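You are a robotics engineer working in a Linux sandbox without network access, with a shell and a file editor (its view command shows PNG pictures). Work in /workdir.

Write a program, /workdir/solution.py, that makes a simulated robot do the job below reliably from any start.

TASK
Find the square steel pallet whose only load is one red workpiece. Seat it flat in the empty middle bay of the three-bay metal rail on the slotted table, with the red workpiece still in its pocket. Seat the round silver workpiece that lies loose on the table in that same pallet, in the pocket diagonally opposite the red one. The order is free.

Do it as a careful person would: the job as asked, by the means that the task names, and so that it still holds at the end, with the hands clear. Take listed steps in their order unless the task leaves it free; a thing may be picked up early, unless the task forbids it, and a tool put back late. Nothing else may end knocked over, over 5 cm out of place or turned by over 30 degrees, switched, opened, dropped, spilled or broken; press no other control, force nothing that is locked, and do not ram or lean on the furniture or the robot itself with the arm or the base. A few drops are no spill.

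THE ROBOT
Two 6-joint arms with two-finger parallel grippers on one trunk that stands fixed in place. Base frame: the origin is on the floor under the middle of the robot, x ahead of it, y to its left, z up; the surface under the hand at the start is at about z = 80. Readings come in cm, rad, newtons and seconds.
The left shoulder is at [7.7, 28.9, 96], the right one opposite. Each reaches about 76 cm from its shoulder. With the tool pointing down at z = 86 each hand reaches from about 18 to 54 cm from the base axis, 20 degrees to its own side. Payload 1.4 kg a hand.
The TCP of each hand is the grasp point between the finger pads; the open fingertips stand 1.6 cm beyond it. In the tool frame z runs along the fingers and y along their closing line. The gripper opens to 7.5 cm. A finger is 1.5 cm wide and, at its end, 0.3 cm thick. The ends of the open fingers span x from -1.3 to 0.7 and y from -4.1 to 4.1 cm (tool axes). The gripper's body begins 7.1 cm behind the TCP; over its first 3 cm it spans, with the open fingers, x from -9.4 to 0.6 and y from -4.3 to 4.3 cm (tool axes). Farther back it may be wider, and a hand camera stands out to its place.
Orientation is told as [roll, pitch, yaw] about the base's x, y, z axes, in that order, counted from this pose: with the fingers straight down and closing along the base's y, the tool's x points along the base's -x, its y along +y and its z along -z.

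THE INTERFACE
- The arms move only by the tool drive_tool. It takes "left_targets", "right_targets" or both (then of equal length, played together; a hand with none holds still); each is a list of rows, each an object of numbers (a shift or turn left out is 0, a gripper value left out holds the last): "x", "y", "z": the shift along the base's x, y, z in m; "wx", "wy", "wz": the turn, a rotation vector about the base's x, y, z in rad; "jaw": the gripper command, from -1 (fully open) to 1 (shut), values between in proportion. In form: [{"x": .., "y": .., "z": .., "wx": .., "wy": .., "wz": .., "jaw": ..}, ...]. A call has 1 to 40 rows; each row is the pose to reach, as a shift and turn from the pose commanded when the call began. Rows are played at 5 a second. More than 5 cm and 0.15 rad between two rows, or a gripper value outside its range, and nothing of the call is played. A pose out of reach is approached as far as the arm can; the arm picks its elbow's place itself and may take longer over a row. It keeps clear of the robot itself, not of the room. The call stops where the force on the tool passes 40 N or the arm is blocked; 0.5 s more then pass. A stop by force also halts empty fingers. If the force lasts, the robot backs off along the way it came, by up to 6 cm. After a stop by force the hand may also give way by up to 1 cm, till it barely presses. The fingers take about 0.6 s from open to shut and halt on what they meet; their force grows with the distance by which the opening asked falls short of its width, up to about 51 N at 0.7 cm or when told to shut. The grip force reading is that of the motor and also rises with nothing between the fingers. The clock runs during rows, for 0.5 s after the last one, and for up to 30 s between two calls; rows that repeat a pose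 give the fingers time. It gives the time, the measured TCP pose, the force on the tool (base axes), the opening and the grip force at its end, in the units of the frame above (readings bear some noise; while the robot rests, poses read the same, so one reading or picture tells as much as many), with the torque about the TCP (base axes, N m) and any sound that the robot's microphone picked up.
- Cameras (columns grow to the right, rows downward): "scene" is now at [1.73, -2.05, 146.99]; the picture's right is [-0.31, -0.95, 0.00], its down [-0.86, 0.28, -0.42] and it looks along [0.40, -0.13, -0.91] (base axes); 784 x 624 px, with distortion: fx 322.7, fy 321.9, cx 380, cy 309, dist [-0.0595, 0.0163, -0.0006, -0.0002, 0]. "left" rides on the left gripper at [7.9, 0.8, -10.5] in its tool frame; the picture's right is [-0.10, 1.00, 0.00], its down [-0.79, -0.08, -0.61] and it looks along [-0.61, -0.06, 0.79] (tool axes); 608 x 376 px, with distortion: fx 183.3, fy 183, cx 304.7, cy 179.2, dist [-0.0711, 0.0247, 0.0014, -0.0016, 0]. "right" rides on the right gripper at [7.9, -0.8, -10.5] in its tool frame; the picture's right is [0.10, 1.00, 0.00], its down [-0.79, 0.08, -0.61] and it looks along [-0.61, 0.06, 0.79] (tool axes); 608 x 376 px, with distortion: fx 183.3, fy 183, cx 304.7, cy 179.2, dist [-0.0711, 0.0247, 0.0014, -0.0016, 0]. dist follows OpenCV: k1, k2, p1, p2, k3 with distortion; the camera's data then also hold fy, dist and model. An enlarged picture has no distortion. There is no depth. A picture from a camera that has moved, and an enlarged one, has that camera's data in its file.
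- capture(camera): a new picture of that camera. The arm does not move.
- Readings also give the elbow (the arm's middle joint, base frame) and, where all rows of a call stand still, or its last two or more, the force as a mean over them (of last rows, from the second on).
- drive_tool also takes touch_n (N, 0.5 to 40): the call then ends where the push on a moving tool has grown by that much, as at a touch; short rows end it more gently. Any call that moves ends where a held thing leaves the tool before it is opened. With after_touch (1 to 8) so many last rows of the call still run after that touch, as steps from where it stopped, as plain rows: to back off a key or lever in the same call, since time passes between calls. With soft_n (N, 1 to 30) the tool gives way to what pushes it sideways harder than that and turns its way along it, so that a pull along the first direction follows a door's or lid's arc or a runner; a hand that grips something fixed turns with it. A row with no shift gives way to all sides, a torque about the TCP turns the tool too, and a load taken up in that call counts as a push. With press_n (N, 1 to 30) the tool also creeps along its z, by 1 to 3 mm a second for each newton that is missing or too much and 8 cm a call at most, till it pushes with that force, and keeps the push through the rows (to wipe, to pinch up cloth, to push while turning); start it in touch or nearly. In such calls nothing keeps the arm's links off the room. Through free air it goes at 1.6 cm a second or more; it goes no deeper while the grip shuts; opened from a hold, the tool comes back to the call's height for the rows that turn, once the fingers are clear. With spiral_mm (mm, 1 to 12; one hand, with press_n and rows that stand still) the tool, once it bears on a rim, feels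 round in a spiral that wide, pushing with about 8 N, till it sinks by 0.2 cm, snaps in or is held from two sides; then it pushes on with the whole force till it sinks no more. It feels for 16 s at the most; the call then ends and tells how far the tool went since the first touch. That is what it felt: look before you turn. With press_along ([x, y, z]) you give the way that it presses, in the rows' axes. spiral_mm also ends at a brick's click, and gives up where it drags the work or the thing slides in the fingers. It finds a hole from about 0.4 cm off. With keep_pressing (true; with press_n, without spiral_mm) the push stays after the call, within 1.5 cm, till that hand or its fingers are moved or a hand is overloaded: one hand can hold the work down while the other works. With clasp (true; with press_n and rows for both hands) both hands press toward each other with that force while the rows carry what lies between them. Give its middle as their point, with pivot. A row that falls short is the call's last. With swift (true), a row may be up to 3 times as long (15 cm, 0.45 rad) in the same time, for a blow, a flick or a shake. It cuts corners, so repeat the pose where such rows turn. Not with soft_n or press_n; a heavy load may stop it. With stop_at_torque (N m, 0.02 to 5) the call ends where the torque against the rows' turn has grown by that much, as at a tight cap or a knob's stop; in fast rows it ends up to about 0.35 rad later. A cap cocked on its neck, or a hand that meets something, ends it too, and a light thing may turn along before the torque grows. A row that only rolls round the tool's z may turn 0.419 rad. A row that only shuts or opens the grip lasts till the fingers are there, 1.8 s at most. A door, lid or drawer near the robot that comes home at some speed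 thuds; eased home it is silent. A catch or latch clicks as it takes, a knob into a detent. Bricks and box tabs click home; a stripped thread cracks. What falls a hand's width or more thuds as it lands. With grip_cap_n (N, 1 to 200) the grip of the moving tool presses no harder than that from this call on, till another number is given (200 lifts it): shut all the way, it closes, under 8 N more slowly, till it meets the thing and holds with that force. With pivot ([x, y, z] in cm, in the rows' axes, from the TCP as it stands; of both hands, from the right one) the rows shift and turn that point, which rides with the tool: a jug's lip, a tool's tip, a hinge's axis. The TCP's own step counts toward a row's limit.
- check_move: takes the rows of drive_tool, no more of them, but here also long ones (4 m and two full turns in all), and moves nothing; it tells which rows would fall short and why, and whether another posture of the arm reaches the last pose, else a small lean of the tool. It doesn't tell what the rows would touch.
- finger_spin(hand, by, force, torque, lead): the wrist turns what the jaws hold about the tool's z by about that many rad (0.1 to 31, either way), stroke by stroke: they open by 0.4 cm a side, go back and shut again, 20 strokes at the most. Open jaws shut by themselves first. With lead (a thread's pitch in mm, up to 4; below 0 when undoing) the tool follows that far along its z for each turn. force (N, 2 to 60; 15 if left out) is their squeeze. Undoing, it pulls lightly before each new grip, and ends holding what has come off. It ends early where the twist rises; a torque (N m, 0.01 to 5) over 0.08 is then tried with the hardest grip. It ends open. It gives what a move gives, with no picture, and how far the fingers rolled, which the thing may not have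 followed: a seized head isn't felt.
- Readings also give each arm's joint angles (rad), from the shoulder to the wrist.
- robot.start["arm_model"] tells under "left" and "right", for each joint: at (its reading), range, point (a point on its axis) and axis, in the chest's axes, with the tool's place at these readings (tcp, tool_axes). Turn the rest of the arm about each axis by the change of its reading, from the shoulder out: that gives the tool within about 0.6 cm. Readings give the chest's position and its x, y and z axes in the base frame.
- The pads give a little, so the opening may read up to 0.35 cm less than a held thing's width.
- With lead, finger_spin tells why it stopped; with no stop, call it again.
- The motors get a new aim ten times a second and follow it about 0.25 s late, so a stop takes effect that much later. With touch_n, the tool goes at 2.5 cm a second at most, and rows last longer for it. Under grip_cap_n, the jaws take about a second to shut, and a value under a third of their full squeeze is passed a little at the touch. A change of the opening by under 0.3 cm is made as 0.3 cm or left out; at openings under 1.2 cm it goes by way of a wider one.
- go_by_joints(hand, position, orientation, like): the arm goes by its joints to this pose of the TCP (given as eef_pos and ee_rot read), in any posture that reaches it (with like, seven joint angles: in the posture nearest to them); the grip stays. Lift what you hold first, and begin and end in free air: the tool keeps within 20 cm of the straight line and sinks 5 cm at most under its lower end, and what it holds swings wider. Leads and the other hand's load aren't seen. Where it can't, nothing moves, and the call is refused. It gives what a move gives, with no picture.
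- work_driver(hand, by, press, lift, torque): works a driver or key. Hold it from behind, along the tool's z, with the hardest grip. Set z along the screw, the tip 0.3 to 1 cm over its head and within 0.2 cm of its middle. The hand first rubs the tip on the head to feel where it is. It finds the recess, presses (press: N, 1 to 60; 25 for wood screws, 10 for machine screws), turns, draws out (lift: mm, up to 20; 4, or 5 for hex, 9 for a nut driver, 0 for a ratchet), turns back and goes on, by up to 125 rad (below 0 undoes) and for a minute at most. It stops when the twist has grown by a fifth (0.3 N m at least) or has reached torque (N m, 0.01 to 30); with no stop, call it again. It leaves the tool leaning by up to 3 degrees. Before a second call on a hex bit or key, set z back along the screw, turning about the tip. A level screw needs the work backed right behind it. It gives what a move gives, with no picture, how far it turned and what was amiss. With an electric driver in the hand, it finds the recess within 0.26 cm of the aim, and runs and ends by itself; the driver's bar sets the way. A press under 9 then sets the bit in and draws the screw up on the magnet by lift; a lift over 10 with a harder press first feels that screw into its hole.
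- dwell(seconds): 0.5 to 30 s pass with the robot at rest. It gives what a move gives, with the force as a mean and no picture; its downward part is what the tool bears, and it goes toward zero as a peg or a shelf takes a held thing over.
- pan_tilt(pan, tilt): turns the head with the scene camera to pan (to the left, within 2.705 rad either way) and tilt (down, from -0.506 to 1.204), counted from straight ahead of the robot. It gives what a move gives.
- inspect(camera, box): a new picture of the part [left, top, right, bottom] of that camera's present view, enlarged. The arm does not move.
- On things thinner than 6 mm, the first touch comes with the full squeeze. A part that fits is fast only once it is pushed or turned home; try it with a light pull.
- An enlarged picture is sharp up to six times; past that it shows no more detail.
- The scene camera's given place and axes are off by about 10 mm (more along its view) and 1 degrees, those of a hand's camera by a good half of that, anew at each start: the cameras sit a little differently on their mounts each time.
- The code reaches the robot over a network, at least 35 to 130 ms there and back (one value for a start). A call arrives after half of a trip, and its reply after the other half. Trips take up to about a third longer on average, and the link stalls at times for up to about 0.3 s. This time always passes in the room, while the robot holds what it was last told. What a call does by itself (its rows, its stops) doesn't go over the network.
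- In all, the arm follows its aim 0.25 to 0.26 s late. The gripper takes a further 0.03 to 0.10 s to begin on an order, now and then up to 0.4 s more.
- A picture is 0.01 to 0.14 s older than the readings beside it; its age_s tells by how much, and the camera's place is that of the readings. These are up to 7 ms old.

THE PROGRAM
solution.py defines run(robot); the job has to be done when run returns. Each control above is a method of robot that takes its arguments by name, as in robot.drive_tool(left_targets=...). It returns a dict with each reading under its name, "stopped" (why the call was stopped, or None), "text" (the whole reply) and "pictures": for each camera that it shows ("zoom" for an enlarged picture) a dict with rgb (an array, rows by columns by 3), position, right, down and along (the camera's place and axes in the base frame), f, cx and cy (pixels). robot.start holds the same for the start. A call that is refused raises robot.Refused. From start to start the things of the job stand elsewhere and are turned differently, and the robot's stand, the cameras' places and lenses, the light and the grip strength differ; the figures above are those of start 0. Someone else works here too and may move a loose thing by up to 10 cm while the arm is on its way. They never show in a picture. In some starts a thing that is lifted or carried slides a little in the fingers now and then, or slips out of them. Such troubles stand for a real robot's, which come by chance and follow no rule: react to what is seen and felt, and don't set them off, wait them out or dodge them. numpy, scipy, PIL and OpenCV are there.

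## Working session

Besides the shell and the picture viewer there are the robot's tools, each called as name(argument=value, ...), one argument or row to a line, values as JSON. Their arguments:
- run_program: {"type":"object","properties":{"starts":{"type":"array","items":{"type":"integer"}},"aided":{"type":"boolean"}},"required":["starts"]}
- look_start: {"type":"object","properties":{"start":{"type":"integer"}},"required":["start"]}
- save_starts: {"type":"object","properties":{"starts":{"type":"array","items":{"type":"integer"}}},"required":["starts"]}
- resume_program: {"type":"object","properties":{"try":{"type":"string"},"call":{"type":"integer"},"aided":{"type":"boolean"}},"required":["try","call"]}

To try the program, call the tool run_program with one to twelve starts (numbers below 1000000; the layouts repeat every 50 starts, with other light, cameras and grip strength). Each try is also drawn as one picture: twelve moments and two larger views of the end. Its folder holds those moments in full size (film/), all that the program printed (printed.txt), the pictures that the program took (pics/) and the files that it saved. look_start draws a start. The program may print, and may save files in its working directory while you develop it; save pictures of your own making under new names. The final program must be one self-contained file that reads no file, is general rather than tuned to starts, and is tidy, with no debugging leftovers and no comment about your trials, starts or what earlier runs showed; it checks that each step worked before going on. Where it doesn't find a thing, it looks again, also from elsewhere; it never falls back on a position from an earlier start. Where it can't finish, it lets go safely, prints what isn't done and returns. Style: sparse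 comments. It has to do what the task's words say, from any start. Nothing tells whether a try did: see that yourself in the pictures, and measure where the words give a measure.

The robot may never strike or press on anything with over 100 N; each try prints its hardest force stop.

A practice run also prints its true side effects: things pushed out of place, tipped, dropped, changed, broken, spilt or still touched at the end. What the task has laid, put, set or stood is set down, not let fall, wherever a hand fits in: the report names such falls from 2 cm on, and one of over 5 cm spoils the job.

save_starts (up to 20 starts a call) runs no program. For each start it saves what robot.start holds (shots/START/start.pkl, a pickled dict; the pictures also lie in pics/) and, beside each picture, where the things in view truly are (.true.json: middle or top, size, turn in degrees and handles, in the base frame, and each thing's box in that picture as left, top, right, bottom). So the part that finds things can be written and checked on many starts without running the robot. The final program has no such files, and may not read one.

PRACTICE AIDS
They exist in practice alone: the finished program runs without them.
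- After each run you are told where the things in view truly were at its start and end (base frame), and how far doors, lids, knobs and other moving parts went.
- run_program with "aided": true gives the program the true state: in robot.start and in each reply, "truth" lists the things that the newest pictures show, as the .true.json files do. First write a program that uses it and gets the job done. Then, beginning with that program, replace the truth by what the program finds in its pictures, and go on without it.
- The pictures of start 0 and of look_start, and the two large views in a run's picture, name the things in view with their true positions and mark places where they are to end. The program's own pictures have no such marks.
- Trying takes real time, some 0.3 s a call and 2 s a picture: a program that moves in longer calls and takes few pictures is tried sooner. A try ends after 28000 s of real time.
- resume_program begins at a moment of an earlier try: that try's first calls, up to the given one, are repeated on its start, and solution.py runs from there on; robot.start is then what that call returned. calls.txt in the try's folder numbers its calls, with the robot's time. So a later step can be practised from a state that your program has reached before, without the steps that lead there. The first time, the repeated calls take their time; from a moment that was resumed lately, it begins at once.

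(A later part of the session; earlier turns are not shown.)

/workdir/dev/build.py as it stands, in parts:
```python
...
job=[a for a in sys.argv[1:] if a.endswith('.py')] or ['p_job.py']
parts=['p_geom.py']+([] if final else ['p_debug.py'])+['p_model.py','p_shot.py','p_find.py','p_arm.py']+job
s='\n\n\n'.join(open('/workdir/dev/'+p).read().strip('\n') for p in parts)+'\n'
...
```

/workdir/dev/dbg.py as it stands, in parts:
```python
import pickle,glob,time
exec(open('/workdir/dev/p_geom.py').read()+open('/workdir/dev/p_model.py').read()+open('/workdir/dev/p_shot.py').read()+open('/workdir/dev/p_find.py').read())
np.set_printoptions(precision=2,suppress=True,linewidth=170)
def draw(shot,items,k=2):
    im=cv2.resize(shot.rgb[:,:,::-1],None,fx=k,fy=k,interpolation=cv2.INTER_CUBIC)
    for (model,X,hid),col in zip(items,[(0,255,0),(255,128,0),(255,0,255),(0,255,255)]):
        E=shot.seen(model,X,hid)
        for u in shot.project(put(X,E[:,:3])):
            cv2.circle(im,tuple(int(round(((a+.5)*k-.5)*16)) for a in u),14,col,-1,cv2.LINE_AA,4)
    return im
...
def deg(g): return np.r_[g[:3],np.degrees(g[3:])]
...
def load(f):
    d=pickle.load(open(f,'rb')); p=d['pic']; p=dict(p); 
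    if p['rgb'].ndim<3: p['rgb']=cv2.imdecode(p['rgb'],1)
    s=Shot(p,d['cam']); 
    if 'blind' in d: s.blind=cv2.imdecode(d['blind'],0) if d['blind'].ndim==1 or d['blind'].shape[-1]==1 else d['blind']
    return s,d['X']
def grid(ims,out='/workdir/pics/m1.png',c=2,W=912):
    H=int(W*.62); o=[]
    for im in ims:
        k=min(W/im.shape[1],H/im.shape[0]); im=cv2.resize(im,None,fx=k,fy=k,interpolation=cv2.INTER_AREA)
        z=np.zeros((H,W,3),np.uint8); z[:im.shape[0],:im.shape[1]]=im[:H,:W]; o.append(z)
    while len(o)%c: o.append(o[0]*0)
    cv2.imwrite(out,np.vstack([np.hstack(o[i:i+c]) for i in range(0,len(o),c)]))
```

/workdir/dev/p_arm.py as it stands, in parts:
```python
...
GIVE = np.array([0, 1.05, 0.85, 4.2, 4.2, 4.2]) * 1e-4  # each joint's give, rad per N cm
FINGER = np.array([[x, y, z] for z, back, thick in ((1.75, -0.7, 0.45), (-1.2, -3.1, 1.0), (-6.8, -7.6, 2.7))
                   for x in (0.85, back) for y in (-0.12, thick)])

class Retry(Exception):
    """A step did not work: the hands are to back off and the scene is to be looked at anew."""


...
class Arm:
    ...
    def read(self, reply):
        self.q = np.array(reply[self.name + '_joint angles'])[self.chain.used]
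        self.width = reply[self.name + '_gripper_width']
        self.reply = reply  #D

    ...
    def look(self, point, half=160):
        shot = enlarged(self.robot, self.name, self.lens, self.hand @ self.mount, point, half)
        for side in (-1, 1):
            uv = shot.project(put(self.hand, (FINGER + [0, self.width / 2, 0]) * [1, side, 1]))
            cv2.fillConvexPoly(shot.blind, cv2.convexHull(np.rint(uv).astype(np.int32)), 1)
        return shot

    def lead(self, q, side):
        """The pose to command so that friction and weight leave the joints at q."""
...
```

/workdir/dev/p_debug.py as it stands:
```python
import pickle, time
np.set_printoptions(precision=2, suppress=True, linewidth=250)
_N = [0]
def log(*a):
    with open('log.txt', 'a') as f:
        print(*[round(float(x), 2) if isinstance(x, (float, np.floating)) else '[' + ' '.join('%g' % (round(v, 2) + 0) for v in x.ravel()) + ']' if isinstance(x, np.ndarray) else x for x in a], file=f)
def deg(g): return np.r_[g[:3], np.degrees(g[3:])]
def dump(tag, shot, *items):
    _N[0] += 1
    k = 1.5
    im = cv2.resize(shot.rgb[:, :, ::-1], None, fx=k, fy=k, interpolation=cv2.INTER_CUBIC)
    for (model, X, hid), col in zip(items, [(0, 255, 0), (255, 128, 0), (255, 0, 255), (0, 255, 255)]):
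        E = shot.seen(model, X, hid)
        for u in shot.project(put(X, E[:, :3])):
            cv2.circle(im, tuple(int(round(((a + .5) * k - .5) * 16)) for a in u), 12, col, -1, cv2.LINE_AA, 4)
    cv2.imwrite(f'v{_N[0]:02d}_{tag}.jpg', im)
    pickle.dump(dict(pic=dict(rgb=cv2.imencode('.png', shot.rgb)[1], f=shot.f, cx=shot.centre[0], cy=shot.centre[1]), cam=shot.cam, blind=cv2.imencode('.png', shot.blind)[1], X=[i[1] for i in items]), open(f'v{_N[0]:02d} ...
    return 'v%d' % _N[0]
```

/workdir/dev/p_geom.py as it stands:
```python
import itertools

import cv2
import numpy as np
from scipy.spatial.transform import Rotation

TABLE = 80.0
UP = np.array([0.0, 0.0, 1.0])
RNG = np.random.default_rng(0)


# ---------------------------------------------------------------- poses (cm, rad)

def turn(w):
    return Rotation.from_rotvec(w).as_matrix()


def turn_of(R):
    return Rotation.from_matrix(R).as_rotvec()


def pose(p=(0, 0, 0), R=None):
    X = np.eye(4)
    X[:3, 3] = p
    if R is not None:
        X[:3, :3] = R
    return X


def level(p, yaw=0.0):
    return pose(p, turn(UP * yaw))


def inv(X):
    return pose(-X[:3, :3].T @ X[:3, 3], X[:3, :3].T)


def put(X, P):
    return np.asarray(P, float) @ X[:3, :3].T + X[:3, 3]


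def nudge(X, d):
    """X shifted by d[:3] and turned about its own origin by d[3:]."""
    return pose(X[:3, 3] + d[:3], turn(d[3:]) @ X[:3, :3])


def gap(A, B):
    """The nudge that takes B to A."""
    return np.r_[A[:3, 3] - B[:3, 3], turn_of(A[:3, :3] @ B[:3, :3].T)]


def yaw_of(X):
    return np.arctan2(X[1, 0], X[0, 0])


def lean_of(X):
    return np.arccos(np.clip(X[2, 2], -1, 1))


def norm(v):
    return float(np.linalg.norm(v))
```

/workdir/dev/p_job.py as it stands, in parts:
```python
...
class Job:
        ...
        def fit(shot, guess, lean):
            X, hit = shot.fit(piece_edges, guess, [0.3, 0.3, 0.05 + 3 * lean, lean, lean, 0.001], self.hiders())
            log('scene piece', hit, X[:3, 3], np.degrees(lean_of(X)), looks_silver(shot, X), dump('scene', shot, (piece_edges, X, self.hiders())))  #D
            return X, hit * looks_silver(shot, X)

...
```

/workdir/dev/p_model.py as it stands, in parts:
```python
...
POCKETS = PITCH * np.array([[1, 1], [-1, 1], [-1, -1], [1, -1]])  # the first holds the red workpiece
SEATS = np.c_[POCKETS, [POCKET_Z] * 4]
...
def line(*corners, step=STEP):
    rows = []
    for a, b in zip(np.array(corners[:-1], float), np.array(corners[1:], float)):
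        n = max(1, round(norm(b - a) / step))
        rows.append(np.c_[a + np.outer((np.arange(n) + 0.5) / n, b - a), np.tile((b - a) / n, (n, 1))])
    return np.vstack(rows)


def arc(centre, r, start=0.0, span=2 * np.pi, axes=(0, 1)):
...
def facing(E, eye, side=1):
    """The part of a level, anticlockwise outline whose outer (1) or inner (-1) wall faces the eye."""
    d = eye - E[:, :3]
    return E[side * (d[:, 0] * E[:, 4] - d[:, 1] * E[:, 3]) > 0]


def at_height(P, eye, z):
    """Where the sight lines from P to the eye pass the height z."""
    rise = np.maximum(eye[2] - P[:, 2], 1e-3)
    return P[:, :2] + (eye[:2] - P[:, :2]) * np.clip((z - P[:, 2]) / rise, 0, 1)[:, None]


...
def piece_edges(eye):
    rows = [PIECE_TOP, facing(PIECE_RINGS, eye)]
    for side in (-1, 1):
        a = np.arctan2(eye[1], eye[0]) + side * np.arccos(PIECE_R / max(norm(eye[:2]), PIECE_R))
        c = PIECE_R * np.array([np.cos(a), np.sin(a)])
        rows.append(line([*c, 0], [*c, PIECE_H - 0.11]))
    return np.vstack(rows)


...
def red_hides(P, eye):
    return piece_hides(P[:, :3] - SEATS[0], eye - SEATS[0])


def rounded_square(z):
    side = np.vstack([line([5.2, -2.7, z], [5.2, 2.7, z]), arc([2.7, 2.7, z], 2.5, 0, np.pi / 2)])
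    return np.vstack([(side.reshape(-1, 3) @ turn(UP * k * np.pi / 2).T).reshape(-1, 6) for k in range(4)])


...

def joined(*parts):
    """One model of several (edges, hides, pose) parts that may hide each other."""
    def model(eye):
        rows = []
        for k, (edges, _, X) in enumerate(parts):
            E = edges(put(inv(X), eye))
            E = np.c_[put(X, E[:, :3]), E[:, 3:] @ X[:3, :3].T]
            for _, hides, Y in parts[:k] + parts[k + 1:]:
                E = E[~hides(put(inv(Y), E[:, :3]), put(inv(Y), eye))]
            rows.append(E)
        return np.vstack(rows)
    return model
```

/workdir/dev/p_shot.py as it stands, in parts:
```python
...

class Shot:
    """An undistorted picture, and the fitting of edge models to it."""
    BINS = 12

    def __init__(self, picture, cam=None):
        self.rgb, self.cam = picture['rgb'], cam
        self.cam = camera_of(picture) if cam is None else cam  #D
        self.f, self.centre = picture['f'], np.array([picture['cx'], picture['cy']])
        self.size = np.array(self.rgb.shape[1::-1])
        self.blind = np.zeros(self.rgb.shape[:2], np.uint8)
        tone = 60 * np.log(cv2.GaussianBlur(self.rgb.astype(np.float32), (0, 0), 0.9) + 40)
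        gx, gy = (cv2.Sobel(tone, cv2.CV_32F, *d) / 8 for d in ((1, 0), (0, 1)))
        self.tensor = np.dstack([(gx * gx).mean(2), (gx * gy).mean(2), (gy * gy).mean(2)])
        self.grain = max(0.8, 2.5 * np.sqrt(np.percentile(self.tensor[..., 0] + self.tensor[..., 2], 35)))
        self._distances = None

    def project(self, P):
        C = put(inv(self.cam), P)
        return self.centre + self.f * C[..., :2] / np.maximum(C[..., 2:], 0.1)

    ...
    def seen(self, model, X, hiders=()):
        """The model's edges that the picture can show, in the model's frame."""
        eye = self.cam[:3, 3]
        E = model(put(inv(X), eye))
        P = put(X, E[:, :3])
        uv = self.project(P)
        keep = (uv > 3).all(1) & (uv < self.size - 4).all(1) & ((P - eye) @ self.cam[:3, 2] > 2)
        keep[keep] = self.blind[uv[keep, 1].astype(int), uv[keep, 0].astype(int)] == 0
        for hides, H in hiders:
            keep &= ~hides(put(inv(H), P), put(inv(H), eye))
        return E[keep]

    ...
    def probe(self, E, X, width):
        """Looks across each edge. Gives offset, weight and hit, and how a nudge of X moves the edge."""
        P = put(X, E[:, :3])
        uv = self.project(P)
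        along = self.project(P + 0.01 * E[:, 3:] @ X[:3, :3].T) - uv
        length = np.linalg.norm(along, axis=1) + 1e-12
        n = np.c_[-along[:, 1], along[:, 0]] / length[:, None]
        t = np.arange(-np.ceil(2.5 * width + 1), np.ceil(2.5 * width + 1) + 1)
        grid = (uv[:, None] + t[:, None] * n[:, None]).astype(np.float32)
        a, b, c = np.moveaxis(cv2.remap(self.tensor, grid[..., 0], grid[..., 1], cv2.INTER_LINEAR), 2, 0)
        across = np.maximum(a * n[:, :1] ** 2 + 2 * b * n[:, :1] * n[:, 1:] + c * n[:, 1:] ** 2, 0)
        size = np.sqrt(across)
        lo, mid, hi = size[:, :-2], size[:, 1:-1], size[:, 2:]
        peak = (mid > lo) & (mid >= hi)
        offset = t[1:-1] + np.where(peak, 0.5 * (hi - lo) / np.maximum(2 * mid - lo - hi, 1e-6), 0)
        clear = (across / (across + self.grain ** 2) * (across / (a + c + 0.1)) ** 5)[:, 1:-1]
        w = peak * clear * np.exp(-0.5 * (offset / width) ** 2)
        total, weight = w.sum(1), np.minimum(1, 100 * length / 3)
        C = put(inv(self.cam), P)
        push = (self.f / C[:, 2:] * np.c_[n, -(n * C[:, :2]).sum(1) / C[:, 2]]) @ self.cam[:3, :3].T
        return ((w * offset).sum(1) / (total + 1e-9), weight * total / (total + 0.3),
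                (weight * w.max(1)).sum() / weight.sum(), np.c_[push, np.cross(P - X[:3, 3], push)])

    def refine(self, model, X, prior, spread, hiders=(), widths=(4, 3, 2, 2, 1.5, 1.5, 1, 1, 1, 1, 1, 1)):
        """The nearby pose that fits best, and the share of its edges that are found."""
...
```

View /workdir/pics/m1.png

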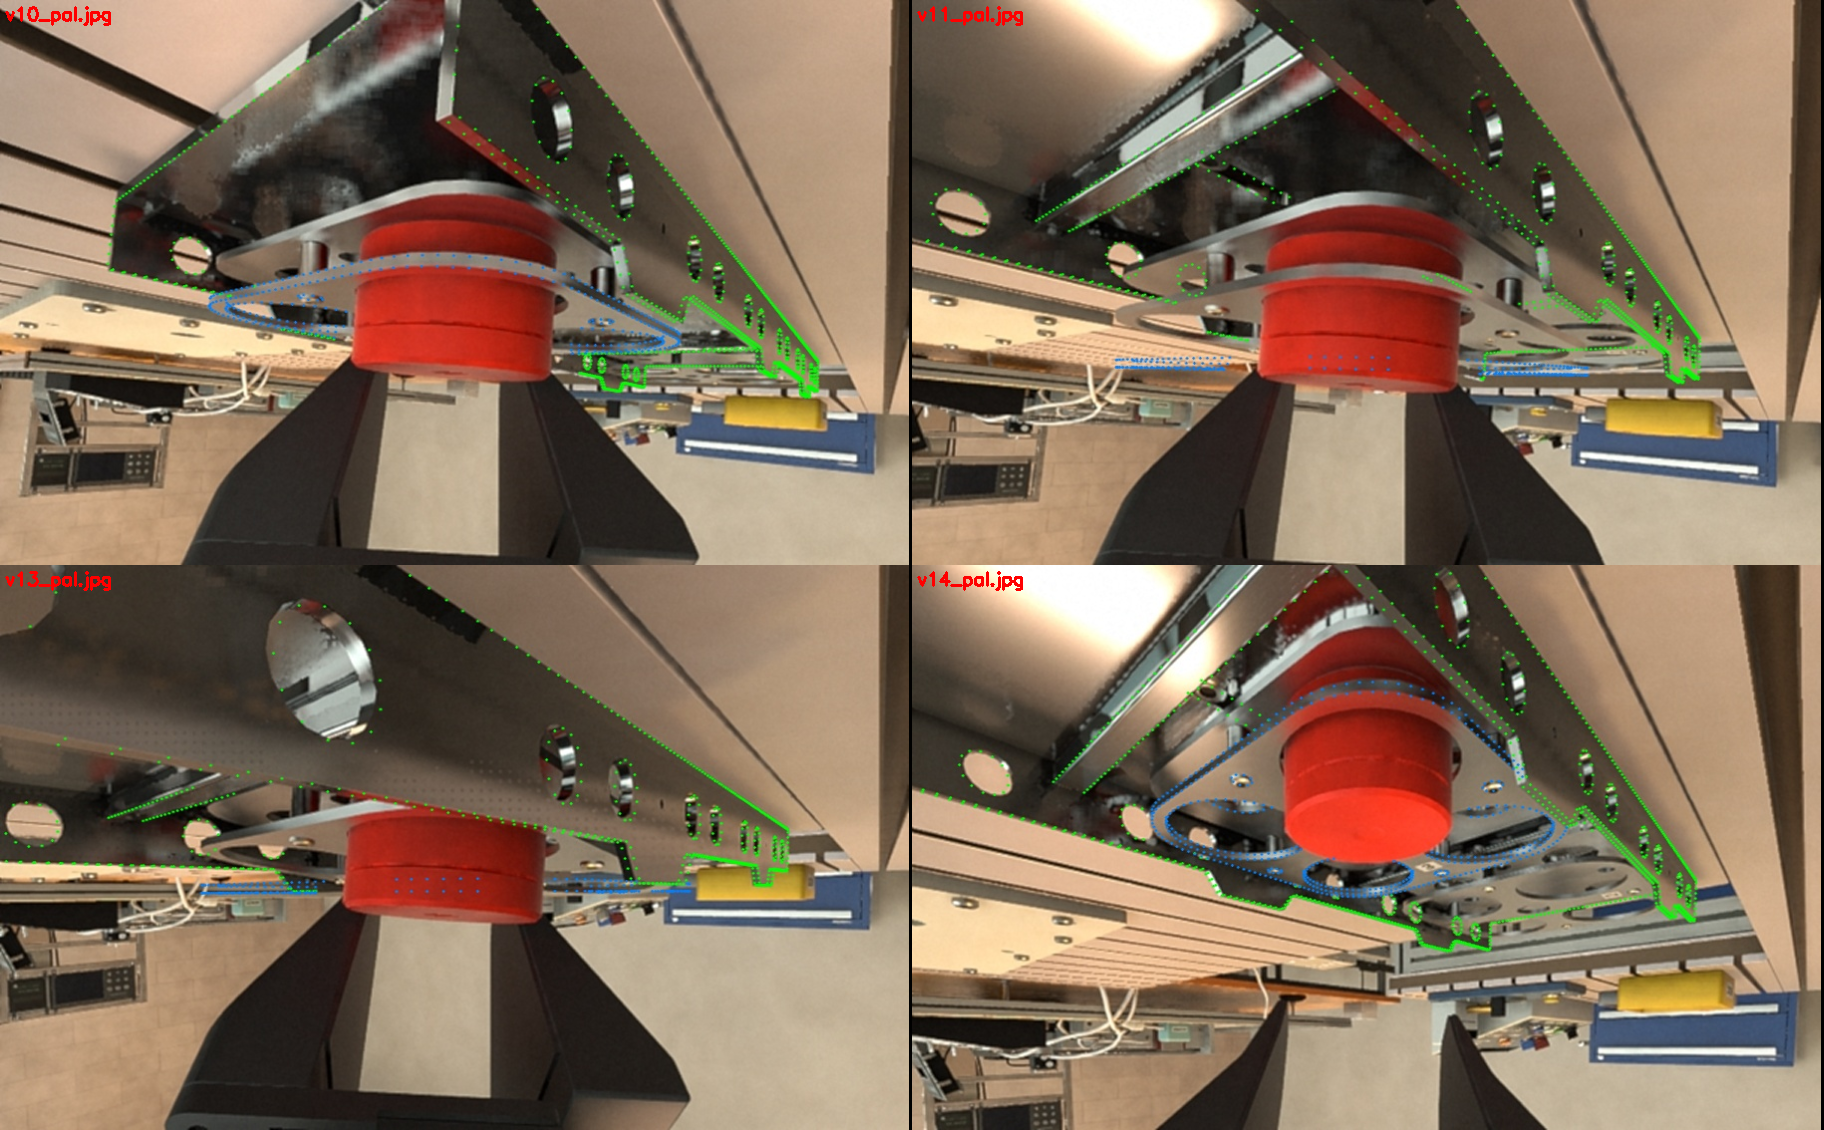

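```bash
cd /workdir/dev && cat > t7.py <<'E'
exec(open('/workdir/dev/dbg.py').read())
fs=sorted(glob.glob('/workdir/runs/01[1-4]*/v*_pal.pkl'))
ims=[]
for f in fs:
    s,XX=load(f)
    if len(XX)!=2: continue
    R,P=XX
    if '014' in f and int(f[-10:-8])>19: continue
    hid=[(rail_hides,R)]
    X,h=s.fit(pallet_edges,P,[0.4,0.4,0.3,0.04,0.04,0.04],hid,tries=6000)
    print(f.split('runs/')[1][:-8],round(h,2),deg(gap(X,P)), len(s.seen(pallet_edges,X,hid)))
    if '014' in f and any(k in f for k in ('v10','v11','v13','v09')): ims.append(draw(s,[(pallet_edges,X,hid)]))
grid(ims,W=760)
E
python3 t7.py
```

```text
013_start9/v01 0.6 [ 0.02 -0.01 -0.   -0.1  -0.13  0.1 ] 651
013_start9/v02 0.59 [ 0.01 -0.02 -0.   -0.15 -0.18  0.03] 646
013_start9/v03 0.55 [ 0.03 -0.03 -0.   -0.26 -0.29  0.15] 594
013_start9/v04 0.5 [-0.    0.    0.02 -0.19 -0.18  0.11] 452
013_start9/v05 0.53 [ 0.    0.01  0.02 -0.18 -0.15  0.13] 427
013_start9/v06 0.57 [ 0.   -0.    0.02 -0.21 -0.17  0.04] 484
013_start9/v07 0.55 [-0.01  0.04  0.02 -0.04 -0.08  0.12] 533
013_start9/v08 0.56 [ 0.05 -0.05 -0.03 -0.26 -0.28  0.15] 626
013_start9/v13 0.53 [ 0.01 -0.    0.   -0.06 -0.05  0.02] 547
013_start9/v15 0.53 [ 0.02 -0.01 -0.    0.12  0.13  0.08] 411
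013_start9/v17 0.5 [ 0.04 -0.01 -0.01 -0.03  0.47 -0.34] 476
013_start9/v19 0.5 [ 0.05 -0.03 -0.02 -0.13 -0.17  0.17] 442
013_start9/v21 0.53 [ 0.02 -0.02 -0.02 -0.27 -0.36  0.09] 537
013_start9/v23 0.49 [ 0.04 -0.05 -0.03 -0.08 -0.85  0.87] 475
013_start9/v25 0.52 [ 0.03 -0.04 -0.02 -0.06 -0.29  0.08] 551
013_start9/v27 0.49 [ 0.04 -0.03 -0.02 -0.25 -0.28  0.01] 496
013_start9/v29 0.53 [ 0.   -0.01  0.   -0.13 -0.21  0.09] 564
013_start9/v31 0.55 [-0.01  0.    0.01 -0.03 -0.19  0.19] 545
013_start9/v33 0.56 [-0.01  0.    0.01 -0.01 -0.01 -0.02] 619
013_start9/v35 0.52 [ 0.05 -0.04 -0.03 -0.09 -0.19  0.24] 509
013_start9/v37 0.51 [ 0.03 -0.02 -0.02 -0.22 -0.32  0.1 ] 571
013_start9/v39 0.52 [-0.01  0.01  0.02  0.03  0.01  0.2 ] 520
013_start9/v41 0.53 [ 0.01 -0.    0.   -0.04  0.06 -0.07] 592
013_start9/v43 0.55 [-0.01  0.01  0.02 -0.04 -0.09  0.05] 579
013_start9/v45 0.55 [-0.    0.    0.01 -0.07 -0.06  0.02] 584
013_start9/v47 0.54 [ 0.03 -0.21 -0.59 -5.26  0.47  0.9 ] 624
014_start20/v03 0.54 [ 0.15 -0.14 -0.08 -0.4  -0.28  0.8 ] 568
014_start20/v07 0.47 [-0.07 -0.11  0.1  -0.55  1.22  0.85] 625
014_start20/v08 0.43 [-0.04 -0.11  0.08 -0.59  1.08  0.52] 569
014_start20/v09 0.49 [-0.33 -0.14  0.05 -0.18  0.27  0.48] 246
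014_start20/v10 0.5 [-0.19 -0.16  0.06  0.01  0.45  0.81] 379
014_start20/v11 0.44 [ 0.46  0.53 -0.41  2.06  2.31 -0.11] 362
014_start20/v12 0.48 [ 0.06  0.73 -0.4   2.84  3.45  3.44] 260
014_start20/v13 0.49 [-0.39 -0.11 -0.   -0.07 -0.01  2.83] 312
014_start20/v14 0.39 [-0.11 -0.16  0.11 -0.65  1.31  0.83] 572
014_start20/v18 0.43 [ 0.   -0.01 -0.   -0.17  0.09 -0.02] 716
```

View /workdir/pics/m1.png

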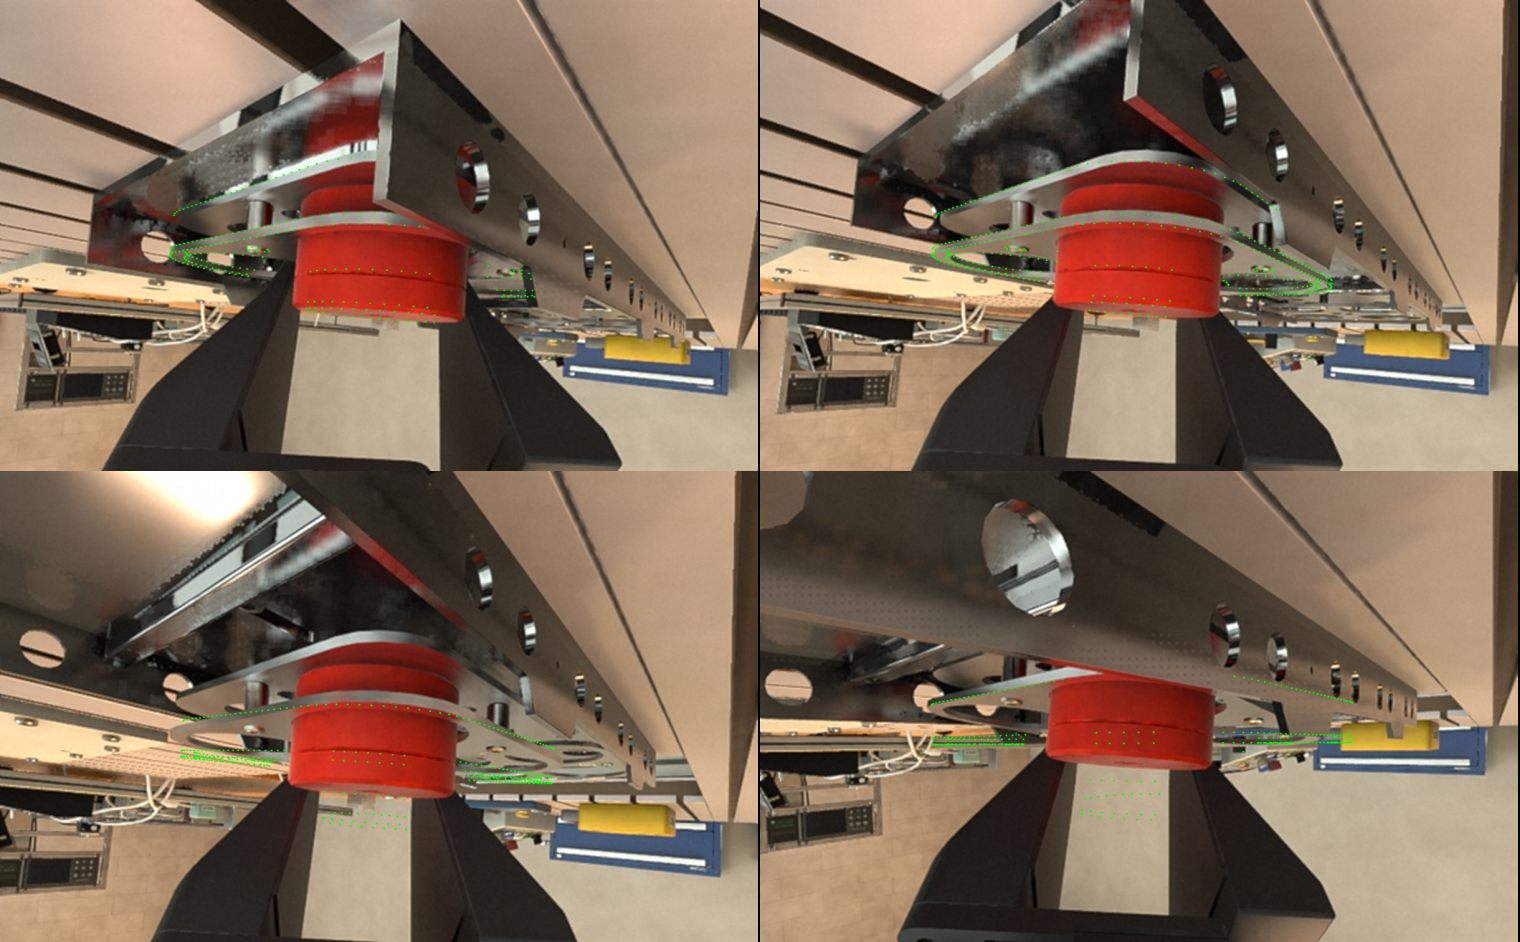

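```bash
cd /workdir/dev && python3 - <<'E'
s=open('p_model.py').read()
s=s.replace("def joined(*parts):",'''def finger_hides(width, side):
    corners = [[x, side * (width / 2 + y), z] for z, back, thick in ((1.75, -0.7, 0.45), (-1.2, -3.1, 1.0), (-6.8, -7.6, 2.7))
               for x in (0.85, back) for y in (-0.12, thick)]
    planes = ConvexHull(corners).equations.T

    def hides(P, eye):
        a, b = P @ planes[:3] + planes[3], eye @ planes[:3] + planes[3]
        t = a / (a - b + 1e-12)
        return np.where(a > b, t, 0).max(1) < np.where(a > b, 1, t).min(1)
    return hides


def joined(*parts):''')
open('p_model.py','w').write(s)
s=open('p_geom.py').read()
s=s.replace("from scipy.spatial.transform","from scipy.spatial import ConvexHull\nfrom scipy.spatial.transform")
open('p_geom.py','w').write(s)
s=open('p_shot.py').read()
s=s.replace("        self.blind = np.zeros(self.rgb.shape[:2], np.uint8)\n","        self.hiders = []\n")
s=s.replace("        keep[keep] = self.blind[uv[keep, 1].astype(int), uv[keep, 0].astype(int)] == 0\n        for hides, H in hiders:","        for hides, H in [*hiders, *self.hiders]:")
s=s.replace("np.minimum(1, 100 * length / 3)","np.minimum(CAP, 100 * length / 3)")
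s=s.replace("class Shot:","CAP=1\nclass Shot:")
open('p_shot.py','w').write(s)
s=open('p_arm.py').read()
a=s.index("FINGER = np.array"); b=s.index("class Retry")
s=s[:a]+"\n\n"+s[b:]
a=s.index("        for side in (-1, 1):\n            uv = shot.project(put(self.hand, (FINGER"); b=s.index("        return shot\n\n    def lead")
s=s[:a]+"        shot.hiders = [(finger_hides(self.width, side), self.hand) for side in (-1, 1)]\n        shot.fingers = (self.width, self.hand)  #D\n"+s[b:]
open('p_arm.py','w').write(s)
s=open('p_debug.py').read()
s=s.replace("blind=cv2.imencode('.png', shot.blind)[1]","fingers=getattr(shot, 'fingers', None)")
open('p_debug.py','w').write(s)
s=open('dbg.py').read()
s=s.replace("    if 'blind' in d: s.blind=cv2.imdecode(d['blind'],0) if d['blind'].ndim==1 or d['blind'].shape[-1]==1 else d['blind']\n","    if d.get('fingers'): s.hiders=[(finger_hides(d['fingers'][0],k),d['fingers'][1]) for k in (-1,1)]\n")
open('dbg.py','w').write(s)
E
cat > t7.py <<'E'
exec(open('/workdir/dev/dbg.py').read())
def mount(right,dx):
    sg=-1 if right else 1
    M=pose([7.9,0.8*sg,-10.5],turn(turn_of(np.c_[[-0.1*sg,1,0],[-.79,-.08*sg,-.61],[-.61,-.06*sg,.79]])))
    return pose(-np.array(dx))@M
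def get(run,n,right,dx,w):
    s,(R,P)=load(f'/workdir/runs/{run}/v{n:02d}_pal.pkl')
    H=s.cam@inv(mount(right,dx)); s.hiders=[(finger_hides(w,k),H) for k in (-1,1)]
    return s,R,P
ims=[]
for CAP in (1,3):
  print('CAP',CAP)
  s10,R,P10=get('014_start20',10,1,[.44,-.25,.21],3.25)
  for n in (7,8,9,10,11,12,13,14):
    s,R,P=get('014_start20',n,1,[.44,-.25,.21],3.25 if 9<n<14 else 4.9)
    T=s.cam@inv(s10.cam)@P10 if 10<n<14 else P
    hid=[(rail_hides,R)]
    sp=np.array([0.4,0.4,0.3,0.04,0.04,0.04])
    X,h=s.fit(pallet_edges,T,sp,hid,tries=6000)
    X0,h0=s.refine(pallet_edges,T,T,sp,hid)
    X1,h1=s.fit(pallet_edges,P,sp,hid,tries=6000)
    print(n,round(h,2),deg(gap(X,T)),'|',round(h0,2),deg(gap(X0,T)),'| wrong',round(h1,2),deg(gap(X1,T)))
    if CAP==3 and n in (8,9,11,13): ims.append(draw(s,[(pallet_edges,X,hid)]))
grid(ims,W=760)
E
python3 t7.py
```

```text
CAP 1
7 0.47 [-0.07 -0.11  0.1  -0.55  1.22  0.85] | 0.47 [-0.07 -0.11  0.1  -0.55  1.22  0.85] | wrong 0.47 [-0.07 -0.11  0.1  -0.55  1.22  0.85]
8 0.43 [-0.04 -0.11  0.08 -0.59  1.08  0.52] | 0.42 [-0.04 -0.11  0.08 -0.59  1.08  0.52] | wrong 0.43 [-0.04 -0.11  0.08 -0.59  1.08  0.53]
9 0.44 [-0.03 -0.12  0.03 -0.17  0.37  0.41] | 0.44 [-0.03 -0.12  0.03 -0.17  0.37  0.41] | wrong 0.44 [-0.03 -0.12  0.03 -0.17  0.37  0.41]
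10 0.47 [-0.2  -0.18  0.06 -0.06  0.48  0.74] | 0.46 [-0.2  -0.18  0.06 -0.06  0.48  0.75] | wrong 0.46 [-0.2  -0.18  0.06 -0.06  0.48  0.75]
11 0.47 [-0.12 -0.21  0.04 -0.46  0.19 -0.28] | 0.47 [-0.12 -0.21  0.04 -0.46  0.2  -0.25] | wrong 0.47 [-0.12 -0.22  0.04 -0.47  0.19 -0.3 ]
12 0.49 [ 0.01 -0.04  0.04  0.07  0.5   2.01] | 0.48 [ 0.07 -0.08  0.05  0.09  0.25  1.02] | wrong 0.5 [-0.   -0.19  0.02 -0.68  0.16  1.54]
13 0.54 [-0.25 -0.17 -0.   -0.68  0.44  1.51] | 0.54 [-0.25 -0.17 -0.   -0.68  0.44  1.51] | wrong 0.54 [-0.26 -0.18  0.   -0.7   0.44  1.57]
14 0.39 [-0.11 -0.16  0.11 -0.65  1.31  0.83] | 0.39 [-0.11 -0.16  0.11 -0.64  1.31  0.85] | wrong 0.39 [-0.11 -0.16  0.11 -0.65  1.31  0.85]
CAP 3
7 0.47 [-0.09 -0.13  0.12 -0.62  1.27  0.86] | 0.47 [-0.09 -0.13  0.12 -0.62  1.27  0.86] | wrong 0.47 [-0.09 -0.13  0.12 -0.62  1.27  0.86]
8 0.42 [-0.05 -0.13  0.08 -0.64  1.11  0.42] | 0.42 [-0.05 -0.13  0.08 -0.64  1.11  0.42] | wrong 0.42 [-0.05 -0.13  0.08 -0.64  1.11  0.42]
9 0.45 [-0.   -0.1   0.03 -0.12  0.44  0.43] | 0.45 [-0.   -0.1   0.03 -0.12  0.44  0.43] | wrong 0.45 [-0.   -0.1   0.03 -0.12  0.44  0.43]
10 0.45 [-0.21 -0.18  0.07 -0.    0.46  0.74] | 0.45 [-0.21 -0.18  0.07 -0.01  0.46  0.72] | wrong 0.45 [-0.21 -0.18  0.06 -0.05  0.46  0.76]
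11 0.48 [-0.14 -0.21  0.05 -0.42  0.25 -0.21] | 0.48 [-0.14 -0.21  0.04 -0.42  0.25 -0.21] | wrong 0.48 [-0.14 -0.22  0.04 -0.43  0.25 -0.21]
12 0.51 [ 0.22  0.    0.05  0.2   0.5  -0.34] | 0.48 [ 0.11 -0.01  0.04  0.14  0.53  0.91] | wrong 0.52 [-0.04 -0.12  0.01 -0.5   0.39  2.37]
13 0.52 [-0.   -0.11 -0.01 -0.56  0.46  1.9 ] | 0.52 [ 0.01 -0.12 -0.01 -0.6   0.45  1.66] | wrong 0.52 [-0.02 -0.12 -0.01 -0.6   0.44  2.02]
14 0.39 [-0.12 -0.18  0.11 -0.78  1.32  0.66] | 0.38 [-0.13 -0.18  0.12 -0.72  1.37  0.75] | wrong 0.39 [-0.12 -0.18  0.11 -0.79  1.31  0.66]
```

View /workdir/pics/m1.png

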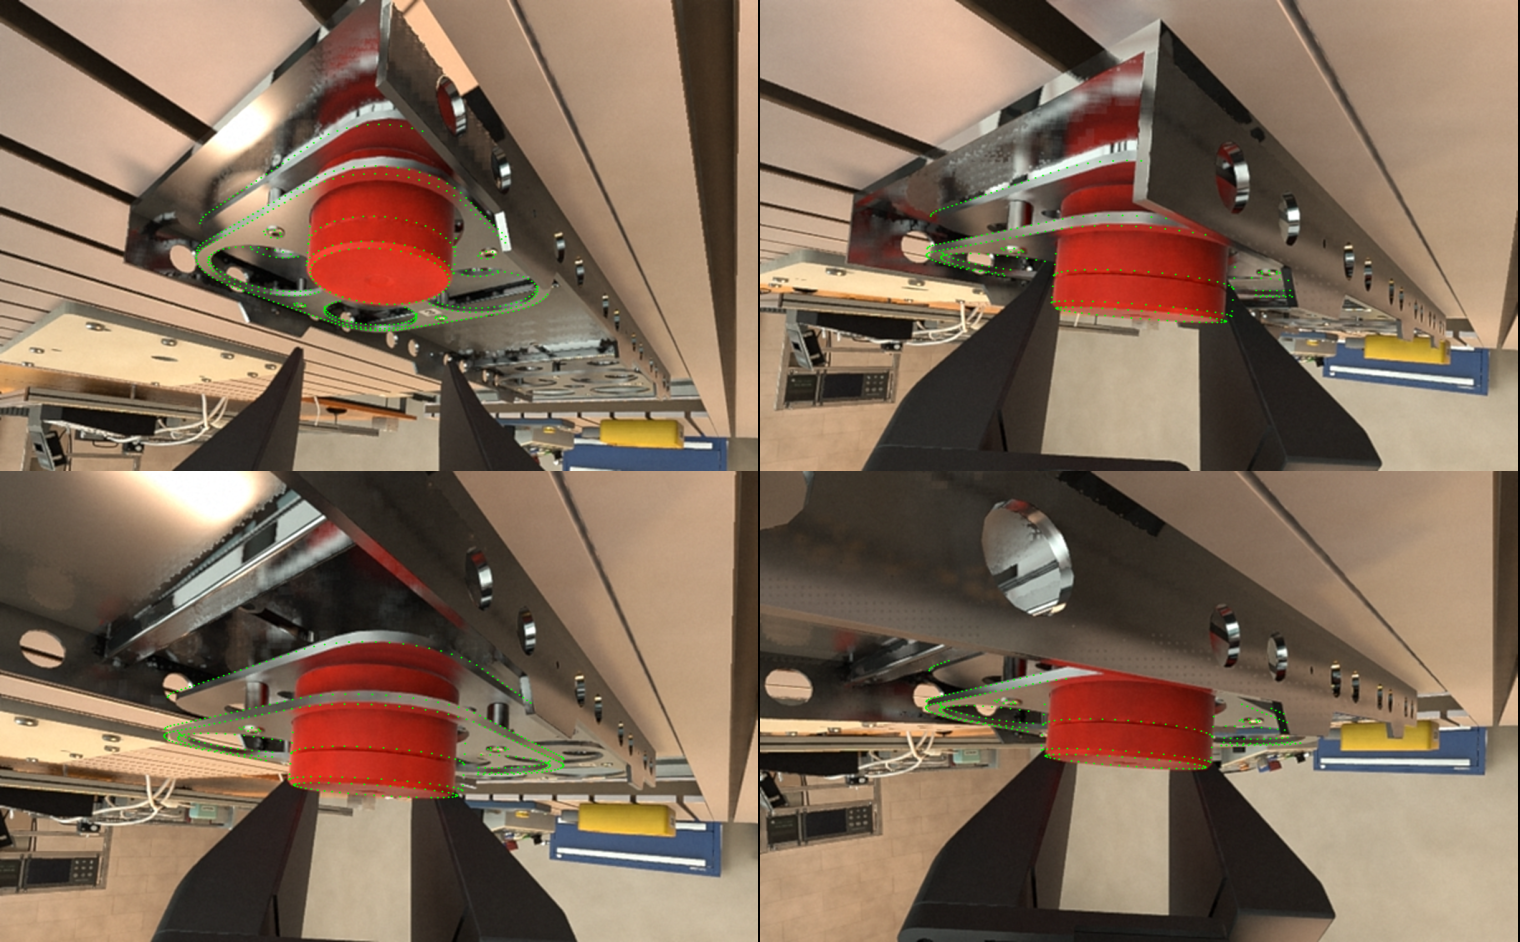

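```bash
cd /workdir/dev && cat > t8.py <<'E'
exec(open('/workdir/dev/dbg.py').read())
CAP=1
def mount(right,dx):
    sg=-1 if right else 1
    M=pose([7.9,0.8*sg,-10.5],turn(turn_of(np.c_[[-0.1*sg,1,0],[-.79,-.08*sg,-.61],[-.61,-.06*sg,.79]])))
    return pose(-np.array(dx))@M
def get(run,n,right,dx,w):
    s,(R,P)=load(f'/workdir/runs/{run}/v{n:02d}_pal.pkl')
    H=s.cam@inv(mount(right,dx)); s.hiders=[(finger_hides(w,k),H) for k in (-1,1)]
    return s,R,P
def redm(eye):
    E=piece_edges(eye); return E[E[:,2]>1.3]
def prof(s,P,mk,zs,hid):
    out=[]
    for z in zs:
        E=s.seen(mk(z),P,hid)
        out.append(s.probe(E,P,0.7)[2] if len(E)>5 else 0)
    return np.array(out)
tot={}
for run,n,r,dx,w in [('014_start20',k,1,[.44,-.25,.21],4.9) for k in (7,8,14)]+[('014_start20',10,1,[.44,-.25,.21],3.25),('014_start20',3,0,[-.13,.11,-.53],7.5)]+[('013_start9',k,0,[0,0,0],4.9) for k in (1,2,3,4,8)]:
    s,R,P=get(run,n,r,dx,w); hid=[(rail_hides,R)]
    X,h=s.fit(redm,P@pose(SEATS[0]),[.15,.15,.15,.002,.002,.001],hid)
    print(run,n,round(h,2),(inv(P)@X)[:3,3], (inv(R)@P)[2,3].round(2), 'eye',put(inv(P),s.cam[:3,3]))
    zs=np.arange(-0.2,1.6,0.04)
    def mk(z):
        def m(eye):
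            E=facing(rounded_square(z),eye); return E[~red_hides(E,eye)]
        return m
    p=prof(s,P,mk,zs,hid); print('   plate',' '.join('%.2f:%.2f'%(zs[i],p[i]) for i in range(1,len(p)-1) if p[i]>p[i-1] and p[i]>=p[i+1] and p[i]>0.2))
    zs=np.arange(1.0,2.9,0.03)
    p=prof(s,X,lambda z:(lambda eye:facing(arc([0,0,z],2.0),eye)),zs,hid); print('   red',' '.join('%.2f:%.2f'%(zs[i],p[i]) for i in range(1,len(p)-1) if p[i]>p[i-1] and p[i]>=p[i+1] and p[i]>0.15))
E
python3 t8.py
```

```text
014_start20 7 0.55 [2.54 2.69 0.32] 0.17 eye [12.96 13.72 12.35]
   plate 0.08:0.23 0.28:0.26 0.52:0.47 1.16:0.39 1.36:0.53
   red 1.09:0.29 1.18:0.23 1.75:0.31 1.93:0.21 2.41:0.70 2.62:0.44
014_start20 8 0.54 [2.51 2.66 0.3 ] 0.18 eye [10.02 10.93  7.53]
   plate 0.08:0.22 0.28:0.35 0.48:0.38 1.16:0.40 1.36:0.47
   red 1.06:0.27 1.75:0.23 1.87:0.23 2.41:0.62 2.56:0.42
014_start20 14 0.52 [2.57 2.65 0.35] 0.17 eye [10.73 11.9   7.98]
   plate 0.04:0.24 0.12:0.25 0.24:0.32 0.44:0.40 1.20:0.34 1.36:0.66
   red 1.03:0.35 1.78:0.32 1.87:0.26 2.41:0.63 2.56:0.40
014_start20 10 0.48 [2.53 2.67 0.29] 1.36 eye [ 9.11 10.21  3.47]
   plate 0.16:0.43 0.36:0.43 1.16:0.45 1.36:0.72
   red 1.81:0.38 1.87:0.64 2.50:0.54 2.68:0.26
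014_start20 3 0.48 [2.51 2.71 0.25] 0.35 eye [ 16.26 -21.21  16.59]
   plate -0.04:0.24 0.36:0.48 1.08:0.54 1.32:0.80
   red 2.50:0.74
013_start9 1 0.52 [2.74 2.76 0.24] 0.3 eye [-14.63 -11.95  13.03]
   plate 0.12:0.29 0.20:0.28 0.28:0.27 0.48:0.55 1.16:0.57 1.36:0.69
   red 1.36:0.27 1.72:0.24 1.93:0.27 2.47:0.75
013_start9 2 0.45 [2.75 2.77 0.26] 0.24 eye [-10.74  -9.18   8.73]
   plate 0.00:0.23 0.20:0.28 0.32:0.37 0.52:0.45 1.16:0.53 1.36:0.67
   red 1.75:0.20 1.90:0.22 2.41:0.38 2.50:0.54
013_start9 3 0.44 [2.77 2.77 0.29] 0.22 eye [-10.03  -8.66   6.58]
   plate 0.16:0.35 0.28:0.36 0.48:0.51 1.20:0.41 1.36:0.64
   red 1.72:0.25 1.84:0.34 2.38:0.27 2.50:0.68
013_start9 4 0.46 [2.8  2.78 0.31] 0.2 eye [-9.92 -8.56  4.48]
   plate -0.08:0.56 0.08:0.26 0.20:0.34 0.40:0.60 1.16:0.49 1.36:0.66
   red 1.72:0.22 1.84:0.25 2.47:0.64 2.65:0.16 2.71:0.17 2.83:0.61
013_start9 8 0.44 [2.73 2.76 0.29] 0.27 eye [-12.2  -10.79  10.26]
   plate 0.20:0.36 0.32:0.33 0.52:0.43 1.16:0.48 1.36:0.53
   red 1.69:0.32 1.84:0.34 2.44:0.65
```

```bash
cd /workdir/dev && cat > t9.py <<'E'
exec(open('/workdir/dev/t8.py').read().split("def redm")[0])
V=[get(*a) for a in [('014_start20',k,1,[.44,-.25,.21],4.9) for k in (7,8,9,14)]+[('014_start20',10,1,[.44,-.25,.21],3.25),('014_start20',3,0,[-.13,.11,-.53],7.5)]+[('013_start9',k,0,[0,0,0],4.9) for k in (1,2,3,4,5,8)]]
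def rs(z,h,r):
    c=h-r
    side=np.vstack([line([h,-c,z],[h,c,z]),arc([c,c,z],r,0,np.pi/2)])
    return np.vstack([(side.reshape(-1,3)@turn(UP*k*np.pi/2).T).reshape(-1,6) for k in range(4)])
def mk(p,red=True):
    rims=np.vstack([rs(1.35,p['h'],p['r']),arc([0,0,1.35],.73)]+[arc([*c,1.35],p['pr']) for c in POCKETS[1:]]+[arc([*c,1.37],.25) for c in 4.46*np.array([[1,0],[0,1],[-1,0],[0,-1]])])
    sides=np.vstack([rs(1.35-p['t'],p['h'],p['r']),rs(p['lz'],p['lh'],p['lr'])])
    under=np.vstack([arc([*c,1.35-p['t']],p['pr']) for c in POCKETS[1:]])
    def m(eye):
        holes=[]
        for k in (1,2,3):
            E=arc([*POCKETS[k],p['hz']],p['hr']); holes.append(E[np.linalg.norm(at_height(E,eye,1.35)-POCKETS[k],axis=1)<2.02])
        E=np.vstack([rims,facing(sides,eye),facing(under,eye,-1)]+holes)
        S=np.r_[POCKETS[0],p['rz']]
        R=piece_edges(eye-S)+np.r_[S,0,0,0]
        return np.vstack([E[~red_hides(E,eye)],R[R[:,2]>1.45]]) if red else E[~red_hides(E,eye)]
    return m
sp=np.array([0.4,0.4,0.3,0.04,0.04,0.04])
def score(p):
    m=mk(p); return np.mean([s.refine(m,P,P,sp,[(rail_hides,R)],widths=(2,1.5,1,1,1,1))[1] for s,R,P in V])
p=dict(h=5.2,r=2.5,pr=2.12,t=.18,lz=.23,lh=4.9,lr=2.2,hz=.22,hr=1.07,rz=.3)
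best=score(p); print(best)
for it,st in enumerate((.06,.04,.02)):
    for k in p:
        for d in (st,-st):
            while True:
                q=dict(p); q[k]+=d*(3 if k in('r','lr') else 1); sc=score(q)
                if sc>best+1e-4: p,best=q,sc
                else: break
    print(round(best,3),{k:round(v,2) for k,v in p.items()})
for s,R,P in V:
    X,h=s.refine(mk(p),P,P,sp,[(rail_hides,R)]); Y,g=s.refine(mk(p,False),X,P,sp,[(rail_hides,R)])
    print(round(h,2),round(g,2),deg(gap(X,Y)),deg(gap(inv(R)@Y,np.eye(4)))[2:5])
E
time python3 t9.py
```

```text
0.5045753742208273
0.546 {'h': 5.26, 'r': 2.32, 'pr': 2.12, 't': 0.18, 'lz': 0.41, 'lh': 4.54, 'lr': 2.38, 'hz': 0.22, 'hr': 1.07, 'rz': 0.3}
0.551 {'h': 5.22, 'r': 2.32, 'pr': 2.12, 't': 0.18, 'lz': 0.45, 'lh': 4.54, 'lr': 2.38, 'hz': 0.22, 'hr': 1.03, 'rz': 0.3}
0.556 {'h': 5.22, 'r': 2.32, 'pr': 2.12, 't': 0.2, 'lz': 0.43, 'lh': 4.54, 'lr': 2.38, 'hz': 0.22, 'hr': 1.05, 'rz': 0.32}
0.53 0.55 [-0.02 -0.03  0.02 -0.03  0.43  0.63] [0.11 0.55 0.34]
0.51 0.55 [-0.03 -0.04  0.02 -0.09  0.23  0.49] [0.17 0.45 0.34]
0.49 0.49 [ 0.41  0.19 -0.06  0.27 -0.29 -0.05] [ 0.28 -0.44 -0.27]
0.47 0.51 [-0.09 -0.09  0.06 -0.25  0.41  0.5 ] [0.16 0.49 0.47]
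0.52 0.56 [ 0.04  0.03 -0.01  0.03 -0.09  0.06] [1.35 0.05 0.4 ]
0.58 0.62 [ 0.13 -0.11 -0.09 -0.18 -0.26  0.63] [ 0.29 -0.16  0.37]
0.62 0.63 [ 0.01 -0.   -0.01  0.04  0.02  0.12] [ 0.27  0.1  -0.55]
0.63 0.67 [ 0.   -0.   -0.    0.01  0.    0.03] [ 0.22  0.25 -0.13]
0.61 0.65 [ 0.01 -0.   -0.   -0.02 -0.04  0.08] [ 0.22  0.13 -0.03]
0.55 0.57 [ 0.01 -0.   -0.   -0.01 -0.02  0.02] [ 0.2   0.14 -0.33]
0.52 0.55 [ 0.02 -0.01 -0.   -0.02 -0.09  0.23] [ 0.2   0.18 -0.24]
0.63 0.66 [ 0.01 -0.   -0.   -0.02 -0.04  0.06] [ 0.2   0.1  -0.23]
real	0m10.384s
user	0m10.476s
sys	0m0.086s
```

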